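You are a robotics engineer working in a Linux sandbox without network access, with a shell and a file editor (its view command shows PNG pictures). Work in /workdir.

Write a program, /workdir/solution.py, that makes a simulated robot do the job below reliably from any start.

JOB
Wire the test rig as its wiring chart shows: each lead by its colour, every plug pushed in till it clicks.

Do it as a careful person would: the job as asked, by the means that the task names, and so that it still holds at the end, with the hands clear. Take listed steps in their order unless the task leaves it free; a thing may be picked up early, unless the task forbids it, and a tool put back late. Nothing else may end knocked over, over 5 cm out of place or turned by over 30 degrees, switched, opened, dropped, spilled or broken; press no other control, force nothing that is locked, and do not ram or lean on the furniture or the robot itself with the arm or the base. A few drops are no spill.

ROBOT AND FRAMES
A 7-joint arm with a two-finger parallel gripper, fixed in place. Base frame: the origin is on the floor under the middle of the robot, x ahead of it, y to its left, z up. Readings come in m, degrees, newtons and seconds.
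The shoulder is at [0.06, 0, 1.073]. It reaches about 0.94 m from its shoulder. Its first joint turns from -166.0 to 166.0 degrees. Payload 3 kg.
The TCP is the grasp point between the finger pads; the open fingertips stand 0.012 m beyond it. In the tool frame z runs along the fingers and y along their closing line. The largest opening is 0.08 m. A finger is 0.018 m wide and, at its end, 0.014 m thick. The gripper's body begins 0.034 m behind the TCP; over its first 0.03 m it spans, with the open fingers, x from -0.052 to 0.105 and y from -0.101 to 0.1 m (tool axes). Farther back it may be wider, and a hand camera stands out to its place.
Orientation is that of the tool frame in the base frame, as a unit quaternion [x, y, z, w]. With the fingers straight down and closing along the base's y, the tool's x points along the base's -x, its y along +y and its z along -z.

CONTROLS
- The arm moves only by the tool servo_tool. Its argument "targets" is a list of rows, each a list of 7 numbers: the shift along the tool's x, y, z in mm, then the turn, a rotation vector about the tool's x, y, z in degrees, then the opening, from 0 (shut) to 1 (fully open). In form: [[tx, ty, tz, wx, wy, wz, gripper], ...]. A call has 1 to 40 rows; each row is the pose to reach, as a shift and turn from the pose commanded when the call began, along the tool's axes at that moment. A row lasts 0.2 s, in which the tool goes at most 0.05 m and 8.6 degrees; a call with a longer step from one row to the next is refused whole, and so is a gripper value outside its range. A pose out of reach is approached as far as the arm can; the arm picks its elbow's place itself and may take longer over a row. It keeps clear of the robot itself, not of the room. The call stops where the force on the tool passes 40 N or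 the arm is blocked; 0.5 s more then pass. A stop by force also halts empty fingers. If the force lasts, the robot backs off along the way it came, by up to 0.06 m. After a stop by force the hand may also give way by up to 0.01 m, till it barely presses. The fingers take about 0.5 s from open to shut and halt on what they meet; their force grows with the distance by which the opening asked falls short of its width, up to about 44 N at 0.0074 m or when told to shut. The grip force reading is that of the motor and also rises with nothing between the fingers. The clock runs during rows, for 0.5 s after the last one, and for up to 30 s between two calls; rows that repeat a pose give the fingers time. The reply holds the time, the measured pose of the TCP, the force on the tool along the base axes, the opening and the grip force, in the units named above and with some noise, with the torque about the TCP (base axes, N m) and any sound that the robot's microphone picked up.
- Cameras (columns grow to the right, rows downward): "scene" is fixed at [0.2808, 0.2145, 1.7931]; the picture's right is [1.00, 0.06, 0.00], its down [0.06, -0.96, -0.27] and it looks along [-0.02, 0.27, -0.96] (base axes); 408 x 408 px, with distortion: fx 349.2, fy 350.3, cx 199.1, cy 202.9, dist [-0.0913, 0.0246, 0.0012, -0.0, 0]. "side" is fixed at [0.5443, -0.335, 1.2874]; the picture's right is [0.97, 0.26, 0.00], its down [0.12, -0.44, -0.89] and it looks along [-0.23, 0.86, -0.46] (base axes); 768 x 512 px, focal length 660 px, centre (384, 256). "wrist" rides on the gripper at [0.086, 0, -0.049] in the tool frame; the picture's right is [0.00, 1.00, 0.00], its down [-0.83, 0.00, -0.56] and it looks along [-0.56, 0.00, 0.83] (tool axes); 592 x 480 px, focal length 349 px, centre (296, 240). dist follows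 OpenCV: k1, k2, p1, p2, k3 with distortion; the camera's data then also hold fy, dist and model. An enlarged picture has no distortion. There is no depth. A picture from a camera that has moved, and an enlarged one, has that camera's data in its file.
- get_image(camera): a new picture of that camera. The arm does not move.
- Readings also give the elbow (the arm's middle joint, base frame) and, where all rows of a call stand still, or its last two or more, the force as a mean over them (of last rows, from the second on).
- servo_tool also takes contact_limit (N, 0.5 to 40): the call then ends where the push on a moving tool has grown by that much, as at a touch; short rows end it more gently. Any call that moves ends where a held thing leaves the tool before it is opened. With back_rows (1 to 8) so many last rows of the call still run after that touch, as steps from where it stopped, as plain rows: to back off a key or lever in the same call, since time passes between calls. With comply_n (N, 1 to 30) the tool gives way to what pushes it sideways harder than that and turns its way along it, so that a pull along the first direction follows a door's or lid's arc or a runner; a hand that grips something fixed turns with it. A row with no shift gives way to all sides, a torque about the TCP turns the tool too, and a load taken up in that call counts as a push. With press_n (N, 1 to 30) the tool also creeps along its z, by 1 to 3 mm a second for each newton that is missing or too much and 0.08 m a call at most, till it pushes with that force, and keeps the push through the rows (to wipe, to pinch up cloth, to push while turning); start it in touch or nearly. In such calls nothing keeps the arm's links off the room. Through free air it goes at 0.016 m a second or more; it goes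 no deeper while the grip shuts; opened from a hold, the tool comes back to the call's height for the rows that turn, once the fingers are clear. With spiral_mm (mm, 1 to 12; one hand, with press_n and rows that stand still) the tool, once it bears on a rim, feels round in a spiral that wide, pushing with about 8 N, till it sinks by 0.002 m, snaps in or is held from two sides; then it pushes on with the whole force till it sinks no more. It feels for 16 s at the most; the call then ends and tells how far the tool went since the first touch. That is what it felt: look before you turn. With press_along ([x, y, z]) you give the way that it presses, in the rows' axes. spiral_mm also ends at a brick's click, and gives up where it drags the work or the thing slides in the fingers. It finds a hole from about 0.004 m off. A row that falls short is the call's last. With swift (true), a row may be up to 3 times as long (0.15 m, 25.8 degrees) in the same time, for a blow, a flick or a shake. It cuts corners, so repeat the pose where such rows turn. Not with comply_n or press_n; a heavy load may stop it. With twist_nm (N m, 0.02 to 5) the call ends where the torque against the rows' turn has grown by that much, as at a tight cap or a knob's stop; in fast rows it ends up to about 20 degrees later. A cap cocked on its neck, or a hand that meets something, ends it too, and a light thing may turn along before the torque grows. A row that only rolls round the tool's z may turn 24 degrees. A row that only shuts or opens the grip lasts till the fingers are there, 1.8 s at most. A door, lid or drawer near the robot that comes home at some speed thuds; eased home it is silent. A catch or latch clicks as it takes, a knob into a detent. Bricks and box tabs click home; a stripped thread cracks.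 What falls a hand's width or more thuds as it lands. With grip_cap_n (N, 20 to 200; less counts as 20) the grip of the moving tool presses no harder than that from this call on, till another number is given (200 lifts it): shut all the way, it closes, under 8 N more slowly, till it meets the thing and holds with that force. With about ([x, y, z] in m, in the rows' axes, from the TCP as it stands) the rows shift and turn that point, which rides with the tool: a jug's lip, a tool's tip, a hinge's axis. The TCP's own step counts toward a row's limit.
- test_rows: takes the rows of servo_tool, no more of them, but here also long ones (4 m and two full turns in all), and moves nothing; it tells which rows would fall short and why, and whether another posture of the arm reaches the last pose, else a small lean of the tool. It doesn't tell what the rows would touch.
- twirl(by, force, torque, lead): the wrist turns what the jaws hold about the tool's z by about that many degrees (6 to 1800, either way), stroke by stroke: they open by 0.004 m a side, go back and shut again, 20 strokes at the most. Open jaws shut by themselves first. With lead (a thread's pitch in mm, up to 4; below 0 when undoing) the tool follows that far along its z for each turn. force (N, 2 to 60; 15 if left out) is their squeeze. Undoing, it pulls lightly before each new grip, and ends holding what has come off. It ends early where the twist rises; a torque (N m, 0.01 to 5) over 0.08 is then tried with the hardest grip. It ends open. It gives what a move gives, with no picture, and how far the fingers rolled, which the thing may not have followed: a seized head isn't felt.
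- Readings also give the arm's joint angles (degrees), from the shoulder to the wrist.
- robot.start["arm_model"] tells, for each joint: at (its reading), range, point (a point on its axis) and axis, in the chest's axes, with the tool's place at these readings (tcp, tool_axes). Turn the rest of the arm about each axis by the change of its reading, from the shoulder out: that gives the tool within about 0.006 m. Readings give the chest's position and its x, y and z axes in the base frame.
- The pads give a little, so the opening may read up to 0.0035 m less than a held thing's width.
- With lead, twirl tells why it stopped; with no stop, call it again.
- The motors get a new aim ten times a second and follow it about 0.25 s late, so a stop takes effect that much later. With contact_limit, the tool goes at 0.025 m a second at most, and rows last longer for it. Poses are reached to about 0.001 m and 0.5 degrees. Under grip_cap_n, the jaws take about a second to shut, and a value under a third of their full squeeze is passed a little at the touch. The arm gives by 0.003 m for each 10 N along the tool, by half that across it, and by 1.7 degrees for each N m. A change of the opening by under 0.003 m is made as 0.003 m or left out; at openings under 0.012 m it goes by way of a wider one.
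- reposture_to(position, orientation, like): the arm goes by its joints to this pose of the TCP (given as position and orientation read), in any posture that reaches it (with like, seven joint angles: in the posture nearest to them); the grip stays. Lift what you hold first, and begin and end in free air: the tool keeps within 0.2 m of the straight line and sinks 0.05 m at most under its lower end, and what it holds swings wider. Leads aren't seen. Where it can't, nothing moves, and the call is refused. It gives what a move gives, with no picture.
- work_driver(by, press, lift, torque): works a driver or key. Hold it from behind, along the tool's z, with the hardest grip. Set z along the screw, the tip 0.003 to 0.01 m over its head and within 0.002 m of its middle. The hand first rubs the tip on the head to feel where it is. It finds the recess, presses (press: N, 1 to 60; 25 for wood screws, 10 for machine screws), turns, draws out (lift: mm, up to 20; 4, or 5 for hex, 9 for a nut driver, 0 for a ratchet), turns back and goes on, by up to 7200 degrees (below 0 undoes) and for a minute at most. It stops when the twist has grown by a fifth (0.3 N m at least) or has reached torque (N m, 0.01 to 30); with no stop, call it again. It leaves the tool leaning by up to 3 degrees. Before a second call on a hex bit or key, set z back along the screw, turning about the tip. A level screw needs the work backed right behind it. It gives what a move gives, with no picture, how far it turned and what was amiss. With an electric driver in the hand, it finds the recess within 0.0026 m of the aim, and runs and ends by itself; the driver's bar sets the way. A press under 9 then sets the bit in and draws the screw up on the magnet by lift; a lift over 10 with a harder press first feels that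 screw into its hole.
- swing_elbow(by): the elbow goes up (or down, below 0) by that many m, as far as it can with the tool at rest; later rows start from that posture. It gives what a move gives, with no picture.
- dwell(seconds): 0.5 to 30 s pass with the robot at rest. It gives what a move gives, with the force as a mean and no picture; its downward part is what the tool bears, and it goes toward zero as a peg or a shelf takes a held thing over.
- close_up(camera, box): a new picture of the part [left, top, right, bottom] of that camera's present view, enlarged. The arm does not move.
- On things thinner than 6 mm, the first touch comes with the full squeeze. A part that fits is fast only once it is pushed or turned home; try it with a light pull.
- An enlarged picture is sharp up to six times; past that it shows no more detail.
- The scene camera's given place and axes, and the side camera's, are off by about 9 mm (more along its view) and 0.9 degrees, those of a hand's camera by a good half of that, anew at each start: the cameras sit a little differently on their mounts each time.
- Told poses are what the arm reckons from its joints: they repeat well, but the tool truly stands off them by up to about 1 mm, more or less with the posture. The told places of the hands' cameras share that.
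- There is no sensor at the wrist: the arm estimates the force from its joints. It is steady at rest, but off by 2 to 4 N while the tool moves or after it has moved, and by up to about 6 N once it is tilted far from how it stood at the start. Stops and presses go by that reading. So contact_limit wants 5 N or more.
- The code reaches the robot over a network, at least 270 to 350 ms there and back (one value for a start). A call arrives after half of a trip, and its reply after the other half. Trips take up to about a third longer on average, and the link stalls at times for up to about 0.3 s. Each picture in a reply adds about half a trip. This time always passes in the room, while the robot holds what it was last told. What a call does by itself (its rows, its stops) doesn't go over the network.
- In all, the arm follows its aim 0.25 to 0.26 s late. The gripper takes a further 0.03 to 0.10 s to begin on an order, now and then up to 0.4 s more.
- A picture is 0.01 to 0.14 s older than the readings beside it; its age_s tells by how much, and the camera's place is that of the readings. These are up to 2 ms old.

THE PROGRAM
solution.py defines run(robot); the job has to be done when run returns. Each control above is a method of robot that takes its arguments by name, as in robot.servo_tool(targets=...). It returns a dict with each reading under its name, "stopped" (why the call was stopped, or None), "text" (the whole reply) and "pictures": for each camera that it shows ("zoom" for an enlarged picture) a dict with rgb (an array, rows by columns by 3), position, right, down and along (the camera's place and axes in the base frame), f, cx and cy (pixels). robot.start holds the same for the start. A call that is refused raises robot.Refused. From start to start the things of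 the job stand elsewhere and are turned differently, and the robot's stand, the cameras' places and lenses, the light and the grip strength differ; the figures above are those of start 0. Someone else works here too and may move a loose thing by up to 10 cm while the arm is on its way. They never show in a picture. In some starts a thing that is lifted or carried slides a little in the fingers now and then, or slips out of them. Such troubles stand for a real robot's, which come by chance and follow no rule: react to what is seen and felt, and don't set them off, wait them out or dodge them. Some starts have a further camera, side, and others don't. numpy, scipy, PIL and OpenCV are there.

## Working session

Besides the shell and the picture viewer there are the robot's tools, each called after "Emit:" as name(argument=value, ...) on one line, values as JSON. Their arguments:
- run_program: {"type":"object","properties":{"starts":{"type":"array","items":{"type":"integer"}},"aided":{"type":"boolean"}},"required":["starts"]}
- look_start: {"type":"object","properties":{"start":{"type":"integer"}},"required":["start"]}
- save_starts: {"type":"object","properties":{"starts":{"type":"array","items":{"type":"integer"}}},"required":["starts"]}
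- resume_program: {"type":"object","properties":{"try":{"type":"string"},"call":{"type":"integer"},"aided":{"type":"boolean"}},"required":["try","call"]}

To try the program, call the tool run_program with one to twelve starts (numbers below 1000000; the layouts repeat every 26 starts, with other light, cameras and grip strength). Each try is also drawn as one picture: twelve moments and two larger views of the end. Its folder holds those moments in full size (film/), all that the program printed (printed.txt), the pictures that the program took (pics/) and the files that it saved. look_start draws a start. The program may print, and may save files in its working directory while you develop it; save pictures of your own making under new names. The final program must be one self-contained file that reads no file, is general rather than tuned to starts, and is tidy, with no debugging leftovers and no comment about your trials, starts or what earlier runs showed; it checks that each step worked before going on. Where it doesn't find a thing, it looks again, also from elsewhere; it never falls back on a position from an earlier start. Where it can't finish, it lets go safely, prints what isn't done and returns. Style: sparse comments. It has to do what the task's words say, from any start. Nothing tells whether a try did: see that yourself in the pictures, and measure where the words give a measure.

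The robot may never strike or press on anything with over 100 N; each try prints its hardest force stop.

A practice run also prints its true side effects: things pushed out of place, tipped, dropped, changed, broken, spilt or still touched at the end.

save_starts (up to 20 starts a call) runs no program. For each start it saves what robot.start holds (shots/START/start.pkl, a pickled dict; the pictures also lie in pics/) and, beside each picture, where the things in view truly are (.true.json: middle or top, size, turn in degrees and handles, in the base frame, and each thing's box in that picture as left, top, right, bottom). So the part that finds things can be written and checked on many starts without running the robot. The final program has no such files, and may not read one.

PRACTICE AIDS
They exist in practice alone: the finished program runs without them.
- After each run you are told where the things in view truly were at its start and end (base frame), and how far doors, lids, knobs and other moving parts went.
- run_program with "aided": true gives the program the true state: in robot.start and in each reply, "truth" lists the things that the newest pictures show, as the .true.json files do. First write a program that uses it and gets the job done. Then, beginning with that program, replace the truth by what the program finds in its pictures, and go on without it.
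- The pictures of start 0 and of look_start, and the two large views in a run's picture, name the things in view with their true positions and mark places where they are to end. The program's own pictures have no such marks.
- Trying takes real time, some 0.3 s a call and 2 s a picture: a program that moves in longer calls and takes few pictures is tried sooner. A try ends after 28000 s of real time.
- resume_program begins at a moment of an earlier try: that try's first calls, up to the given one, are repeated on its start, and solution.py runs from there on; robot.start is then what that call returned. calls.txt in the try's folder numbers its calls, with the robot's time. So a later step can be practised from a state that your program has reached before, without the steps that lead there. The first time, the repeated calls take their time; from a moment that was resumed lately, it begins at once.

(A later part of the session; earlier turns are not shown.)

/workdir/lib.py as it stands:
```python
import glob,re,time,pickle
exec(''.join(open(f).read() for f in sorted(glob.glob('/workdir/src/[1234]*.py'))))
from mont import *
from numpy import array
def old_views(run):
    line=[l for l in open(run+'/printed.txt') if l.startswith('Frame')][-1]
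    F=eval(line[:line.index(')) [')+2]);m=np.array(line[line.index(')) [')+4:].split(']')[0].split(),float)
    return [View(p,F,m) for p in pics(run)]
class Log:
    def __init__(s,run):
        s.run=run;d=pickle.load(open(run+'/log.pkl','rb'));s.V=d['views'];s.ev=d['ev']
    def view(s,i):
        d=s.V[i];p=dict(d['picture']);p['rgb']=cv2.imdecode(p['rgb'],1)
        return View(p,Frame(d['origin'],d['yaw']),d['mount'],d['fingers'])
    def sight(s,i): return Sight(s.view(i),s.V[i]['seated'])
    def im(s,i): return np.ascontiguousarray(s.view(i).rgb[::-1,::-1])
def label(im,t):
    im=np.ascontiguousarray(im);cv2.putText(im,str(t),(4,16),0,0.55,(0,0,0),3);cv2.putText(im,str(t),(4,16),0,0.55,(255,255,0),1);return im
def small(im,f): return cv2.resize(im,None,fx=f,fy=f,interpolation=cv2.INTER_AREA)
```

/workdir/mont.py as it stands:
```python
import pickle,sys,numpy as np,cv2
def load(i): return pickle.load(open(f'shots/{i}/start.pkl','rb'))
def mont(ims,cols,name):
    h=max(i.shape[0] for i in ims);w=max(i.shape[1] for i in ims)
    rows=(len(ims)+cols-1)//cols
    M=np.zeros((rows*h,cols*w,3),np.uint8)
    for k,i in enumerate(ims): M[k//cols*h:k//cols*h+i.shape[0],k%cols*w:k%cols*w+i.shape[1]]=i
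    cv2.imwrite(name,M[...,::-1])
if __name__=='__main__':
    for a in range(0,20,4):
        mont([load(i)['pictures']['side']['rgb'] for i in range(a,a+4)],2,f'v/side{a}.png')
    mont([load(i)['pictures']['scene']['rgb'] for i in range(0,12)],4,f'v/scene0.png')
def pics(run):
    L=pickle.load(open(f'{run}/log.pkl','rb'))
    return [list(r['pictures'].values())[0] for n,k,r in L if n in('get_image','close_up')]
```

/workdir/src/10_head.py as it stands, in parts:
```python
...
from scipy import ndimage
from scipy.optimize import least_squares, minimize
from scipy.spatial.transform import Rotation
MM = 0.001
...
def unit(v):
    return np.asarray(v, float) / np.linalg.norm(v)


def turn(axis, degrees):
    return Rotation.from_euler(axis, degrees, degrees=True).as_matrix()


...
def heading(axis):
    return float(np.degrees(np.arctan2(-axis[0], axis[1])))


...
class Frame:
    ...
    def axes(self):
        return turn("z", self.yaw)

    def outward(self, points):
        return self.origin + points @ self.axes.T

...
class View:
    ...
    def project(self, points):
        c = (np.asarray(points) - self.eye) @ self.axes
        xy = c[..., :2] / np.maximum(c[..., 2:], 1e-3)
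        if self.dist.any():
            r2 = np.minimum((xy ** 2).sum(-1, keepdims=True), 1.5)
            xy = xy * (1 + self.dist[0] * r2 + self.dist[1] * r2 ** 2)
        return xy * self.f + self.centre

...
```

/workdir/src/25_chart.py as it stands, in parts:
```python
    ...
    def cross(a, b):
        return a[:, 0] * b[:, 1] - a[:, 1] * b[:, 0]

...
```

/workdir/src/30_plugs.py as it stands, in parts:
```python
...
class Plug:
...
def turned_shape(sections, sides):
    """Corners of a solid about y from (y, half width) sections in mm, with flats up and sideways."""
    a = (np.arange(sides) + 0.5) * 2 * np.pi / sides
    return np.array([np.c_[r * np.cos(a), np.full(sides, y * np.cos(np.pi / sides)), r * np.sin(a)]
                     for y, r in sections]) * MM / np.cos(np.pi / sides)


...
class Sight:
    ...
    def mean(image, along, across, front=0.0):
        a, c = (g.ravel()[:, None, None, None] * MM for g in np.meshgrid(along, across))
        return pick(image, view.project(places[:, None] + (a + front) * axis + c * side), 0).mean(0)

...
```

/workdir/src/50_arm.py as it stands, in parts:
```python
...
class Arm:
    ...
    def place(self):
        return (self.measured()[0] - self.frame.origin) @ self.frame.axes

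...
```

View /workdir/v/a.png

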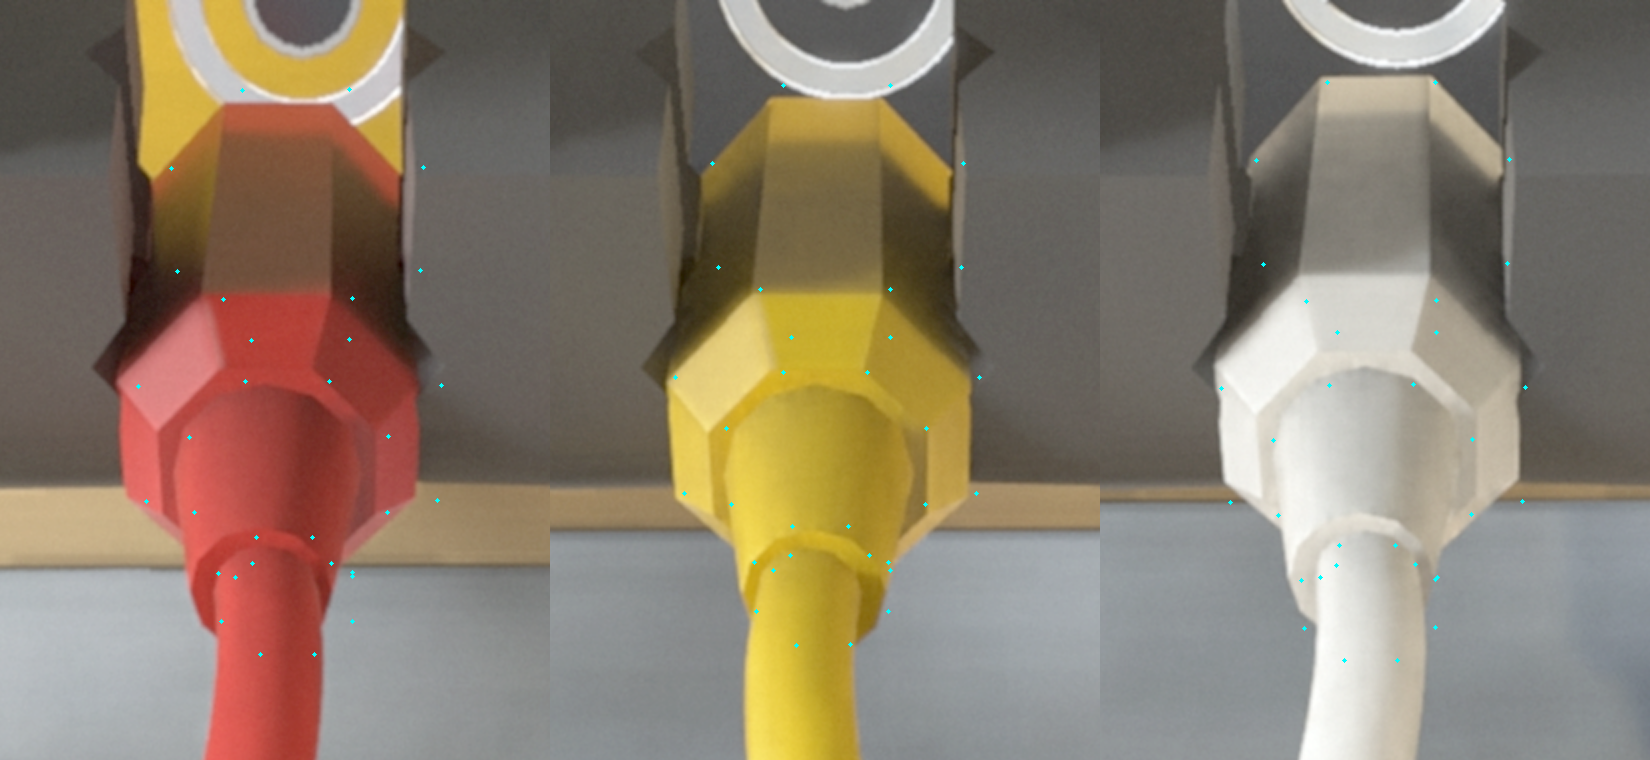

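```bash
cd /workdir && cat > src/35_held.py <<'EOF'
# ---------------------------------------------------------------- the plug in the hand

def plug_edges(shoulder=-11.0, rear=4.35, thick=3.8, thin=2.6):
    """Points along the edges of a plug that show from behind and above, with the way that each edge runs."""
    front, waist, back, end = turned_shape([(14, 6.5), (shoulder, 6.5), (-14, rear), (-24, thin)], 8)
    lines = [(ring[k - 1], ring[k]) for ring in (front, front, waist, back, end) for k in (1, 2, 3)]
    lines += [(ring[k - 1], ring[k]) for ring in (waist, waist, back) for k in (0, 4)]
    lines += [(front[k], waist[k]) for k in (1, 2)] + [(waist[k], back[k]) for k in range(4)]
    lines += [(waist[k], (waist[k] + waist[j]) / 2) for k, j in ((4, 5), (7, 6))]
    lines += [np.array([[side * thick, -15, 0], [side * thin, -24, 0]]) * MM for side in (-1, 1)]
    return np.array([(a + t * (b - a), unit(b - a)) for a, b in lines for t in (0.2, 0.5, 0.8)]).transpose(1, 0, 2)


def edge_maps(rgb):
    """Edge strength, 0 to 1, for eight directions."""
    image = cv2.GaussianBlur(np.sqrt(rgb.astype(np.float32) + 10), (0, 0), 1.3)
    gx, gy = (cv2.Sobel(image, -1, *d) / 8 for d in ((1, 0), (0, 1)))
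    across = [np.linalg.norm(gy * np.cos(a) - gx * np.sin(a), axis=2) for a in np.arange(8) * np.pi / 8]
    strength = [np.maximum(across[k] - 1.5 * across[k - 4] - 0.015, 0) for k in range(8)]
    return [(s / (s + 0.15)).astype(np.float32) for s in strength]


def fit_held(guess, view, edges=plug_edges()):
    """The pose of the plug between the fingers, from its edges in an enlarged picture."""
    points, runs = edges
    maps = edge_maps(view.rgb)
    run = view.project(guess.outward(points + MM * runs)) - view.project(guess.outward(points))
    direction = (np.arctan2(run[:, 1], run[:, 0]) * 8 / np.pi).round() % 8
    side, sight = guess.axes[:, 0], unit(guess.place - view.eye)
    basis = np.array([side, sight, np.cross(side, sight)]) * MM

    def posed(q):
        return Plug(guess.colour, guess.place + q[:3] @ basis, guess.yaw + q[4], guess.pitch + q[3])

    def strength(stack, places, order):
        u, v = np.moveaxis(view.project(places), -1, 0)
        return ndimage.map_coordinates(stack, [direction + 0 * u, v, u], order=order).mean(-1)

    soft, sharp = (np.array([cv2.GaussianBlur(m, (0, 0), blur) for m in maps]) for blur in (2.8, 0.8))
    shifts = np.mgrid[-2:2.1:0.5, -12:13:4, -9:9:0.4].reshape(3, -1).T
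    starts = []
    for pitch in range(-36, 37, 2):
        scores = strength(soft, posed(np.array([0, 0, 0, pitch, 0])).outward(points) + (shifts @ basis)[:, None], 0)
        starts.append((scores.max(), *shifts[scores.argmax()], pitch, 0))
    fits = []
    for _, *q in sorted(starts)[-4:]:
        for stack in (soft, sharp):
            simplex = q + np.r_[np.zeros((1, 5)), np.diag([0.25, 2, 0.25, 1.5, 1.5])]
            fit = minimize(lambda x: 0.0005 * x[4] ** 2 - strength(stack, posed(x).outward(points), 1), q,
                           method="Nelder-Mead", options={"initial_simplex": simplex, "xatol": 0.03})
            q = fit.x
        fits.append(fit)
    best = min(fits, key=lambda f: f.fun)
    plug = posed(best.x)
    plug.score = -float(best.fun)
    return plug


EOF
sed -i 's/from scipy.optimize import least_squares$/from scipy.optimize import least_squares, minimize/' src/10_head.py
cat > t3.py <<'EOF'
from lib import *
L=Log('runs/007_start0')
ims=[];D=[]
for i,d in enumerate(L.V):
    if not d['box']: continue
    v=L.view(i);A=d['axes'];yaw=heading(-A[:,0])
    g=Plug('x',d['place']+A@np.array([-0.002,0,0.008]),yaw,0)
    t=time.time();p=fit_held(g,v);D.append((v,p))
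    print(i,((p.place-d['place'])@turn('z',yaw)*1000).round(1),'z',round(p.place[2]*1000,1),round(p.yaw-yaw,1),round(p.pitch,1),round(p.score,2),round(time.time()-t,1))
    im=v.rgb.copy()
    for u in v.project(p.outward(plug_edges()[0])): cv2.circle(im,tuple(u.round().astype(int)),1,(0,255,255),-1)
    ims.append(im[::-1,::-1][20:350,160:370])
mont(ims[:16:2]+ims[14:],8,'v/a.png')
for kw in ({},dict(shoulder=-11.3),dict(shoulder=-10.7),dict(rear=4.2),dict(rear=4.5),dict(thick=3.6),dict(thick=4),dict(thin=2.45),dict(thin=2.75)):
    R=[fit_held(p,v,plug_edges(**kw)) for v,p in D[::4]]
    print(kw,np.mean([r.score for r in R]).round(3),np.mean([r.pitch for r in R]).round(2))
EOF
python3 t3.py
```

```text
13 [-0.4  3.5 -7.6] z 7.0 -0.0 -1.4 0.61 1.0
14 [-0.6  3.6 -7.6] z 41.8 -0.3 -1.1 0.56 1.0
19 [-0.4  3.1 -6.8] z 7.6 0.0 -1.7 0.47 1.0
20 [-0.5  3.8 -7.3] z 41.4 -0.0 -0.8 0.44 1.0
26 [-0.6  3.  -7.4] z 7.5 -0.0 -1.7 0.57 1.0
27 [-0.9  3.  -7.5] z 42.6 -0.2 -1.8 0.61 1.0
32 [-0.5  5.  -7.9] z 6.8 -0.1 -1.1 0.46 1.0
33 [-1.   4.8 -8. ] z 40.9 0.0 -2.0 0.49 1.0
39 [-0.7  5.  -7.8] z 6.6 0.1 -0.7 0.56 1.0
40 [-0.8  4.2 -7.3] z 41.4 0.4 -1.2 0.53 1.0
45 [-0.7  4.8 -9.7] z 6.9 -0.4 -1.6 0.47 1.0
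46 [-0.2  4.4 -9.7] z 40.2 -0.5 -1.5 0.51 1.0
52 [-0.5  2.9 -7.7] z 7.0 0.2 -1.2 0.51 1.0
53 [-0.5  2.1 -7.9] z 42.3 0.2 -1.1 0.61 1.0
68 [-0.1  2.8 -7.4] z 7.2 0.2 -1.4 0.56 1.0
69 [-0.4  2.7 -7.6] z 41.4 0.3 -0.8 0.65 1.0
74 [-0.6  3.1 -7.4] z 7.3 0.2 -1.2 0.55 1.0
75 [-0.2  2.9 -7.4] z 41.5 0.2 -0.9 0.62 1.0
80 [-0.2  2.6 -6.5] z 7.8 0.1 -1.1 0.59 1.0
81 [-0.2  2.5 -6.4] z 42.1 0.0 -2.0 0.65 1.0
86 [-0.5  7.5 -8.9] z 6.7 -0.1 0.1 0.44 1.0
87 [-0.6 11.  -9.9] z 39.1 -1.0 1.7 0.46 1.0
{} 0.541 -1.02
{'shoulder': -11.3} 0.535 -0.98
{'shoulder': -10.7} 0.542 -1.1
{'rear': 4.2} 0.533 -0.77
{'rear': 4.5} 0.573 -1.05
{'thick': 3.6} 0.539 -1.04
{'thick': 4} 0.541 -1.07
{'thin': 2.45} 0.534 -1.35
{'thin': 2.75} 0.537 -0.64
```

View /workdir/v/a.png

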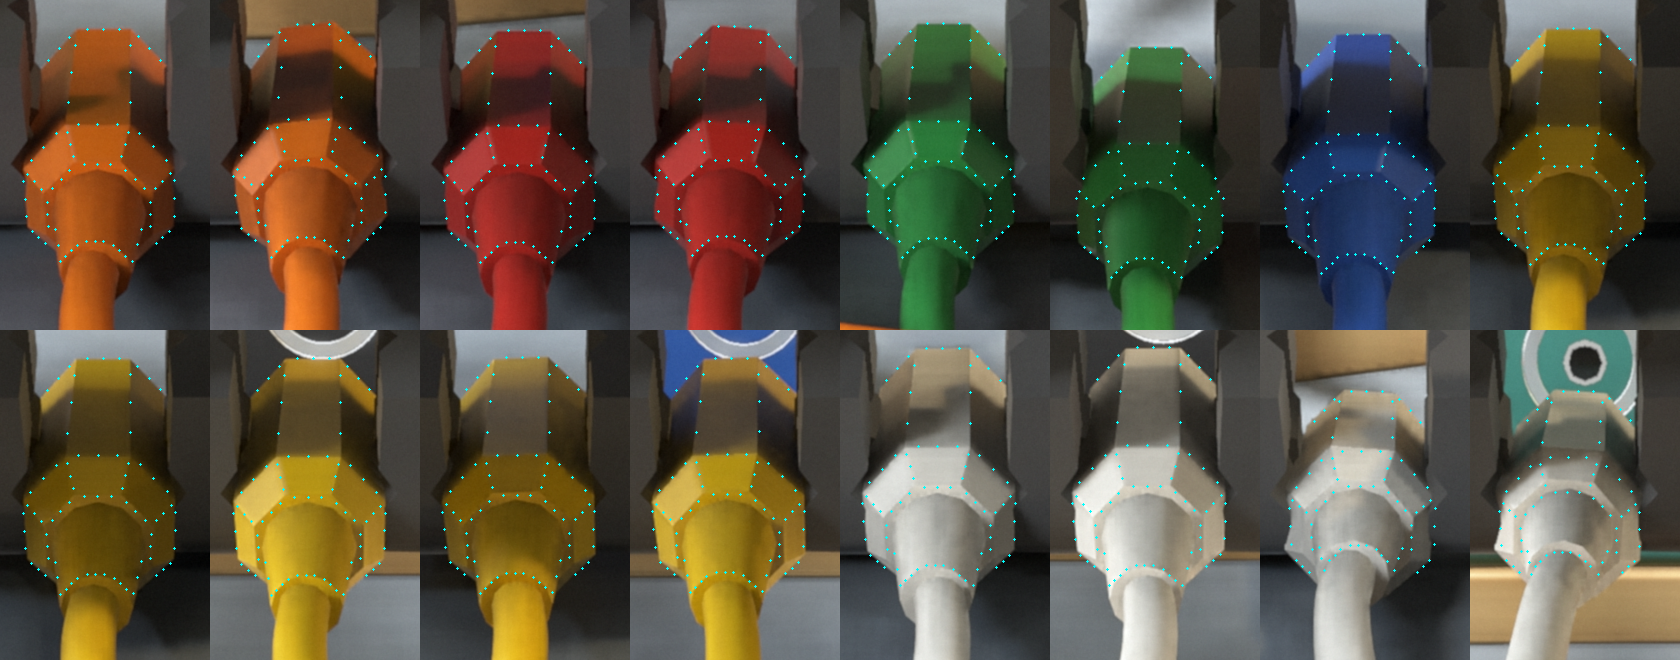

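```bash
cd /workdir && python3 - <<'EOF'
s=open('src/35_held.py').read()
s=s.replace("def plug_edges(shoulder=-11.0, rear=4.35, thick=3.8, thin=2.6)","def plug_edges(shoulder=-11.0, rear=4.55, thick=3.9, thin=2.7, nose=13)").replace("[(14, 6.5), (shoulder","[(nose, 6.5), (shoulder")
s=s.replace('''        starts.append((scores.max(), *shifts[scores.argmax()], pitch, 0))
    fits = []
    for _, *q in sorted(starts)[-4:]:
        for stack in (soft, sharp):
            simplex = q + np.r_[np.zeros((1, 5)), np.diag([0.25, 2, 0.25, 1.5, 1.5])]
            fit = minimize(lambda x: 0.0005 * x[4] ** 2 - strength(stack, posed(x).outward(points), 1), q,
                           method="Nelder-Mead", options={"initial_simplex": simplex, "xatol": 0.03})
''','''        starts.append((scores.max(), *shifts[scores.argmax()], pitch, 0, 0))

    def misfit(q, stack):
        return 0.0005 * q[4] ** 2 - strength(stack, posed(q).outward(points @ turn("y", q[5])), 1)

    fits = []
    for _, *q in sorted(starts)[-4:]:
        for stack in (soft, sharp):
            simplex = q + np.r_[np.zeros((1, 6)), np.diag([0.25, 2, 0.25, 1.5, 1.5, 5])]
            fit = minimize(misfit, q, (stack,), "Nelder-Mead", options={"initial_simplex": simplex, "xatol": 0.05})
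''')
open('src/35_held.py','w').write(s)
s=open('t3.py').read()
s=s.replace("dict(rear=4.2),dict(rear=4.5),dict(thick=3.6),dict(thick=4),dict(thin=2.45),dict(thin=2.75)","dict(rear=4.7),dict(thick=4.1),dict(thin=2.55),dict(thin=2.85),dict(nose=12.5),dict(nose=14)").replace("    print(i,((","    if i%2 or i>85: print(i,((")
open('t3.py','w').write(s)
EOF
python3 t3.py
```

```text
13 [-0.4  3.9 -7.6] z 7.0 -0.1 -0.7 0.66 1.1
19 [-0.4  3.7 -7. ] z 7.4 0.1 -0.9 0.64 1.0
27 [-0.9  3.8 -7.7] z 42.4 -0.1 -0.8 0.67 1.0
33 [-1.   4.7 -7.9] z 41.0 -0.2 -0.8 0.61 1.1
39 [-0.7  4.5 -7.4] z 6.9 -0.0 -0.2 0.61 1.1
45 [-0.7  4.5 -9.4] z 7.2 -0.6 -1.1 0.51 1.1
53 [-0.5  2.8 -8. ] z 42.2 0.1 -0.1 0.65 1.0
69 [-0.4  3.1 -7.6] z 41.4 0.2 0.1 0.7 1.0
75 [-0.1  3.3 -7.4] z 41.5 -0.0 -0.0 0.71 1.0
81 [-0.2  3.2 -6.6] z 41.9 0.0 -0.9 0.71 1.1
86 [-0.6  5.7 -8.2] z 7.3 -0.8 -0.4 0.52 1.1
87 [-0.8  9.  -9.6] z 39.4 -0.1 -0.8 0.49 1.1
{} 0.607 -0.54
{'shoulder': -11.3} 0.601 -0.43
{'shoulder': -10.7} 0.603 -0.61
{'rear': 4.7} 0.613 -0.22
{'thick': 4.1} 0.604 -0.51
{'thin': 2.55} 0.597 -0.75
{'thin': 2.85} 0.594 -0.28
{'nose': 12.5} 0.607 -0.3
{'nose': 14} 0.6 -0.96
```

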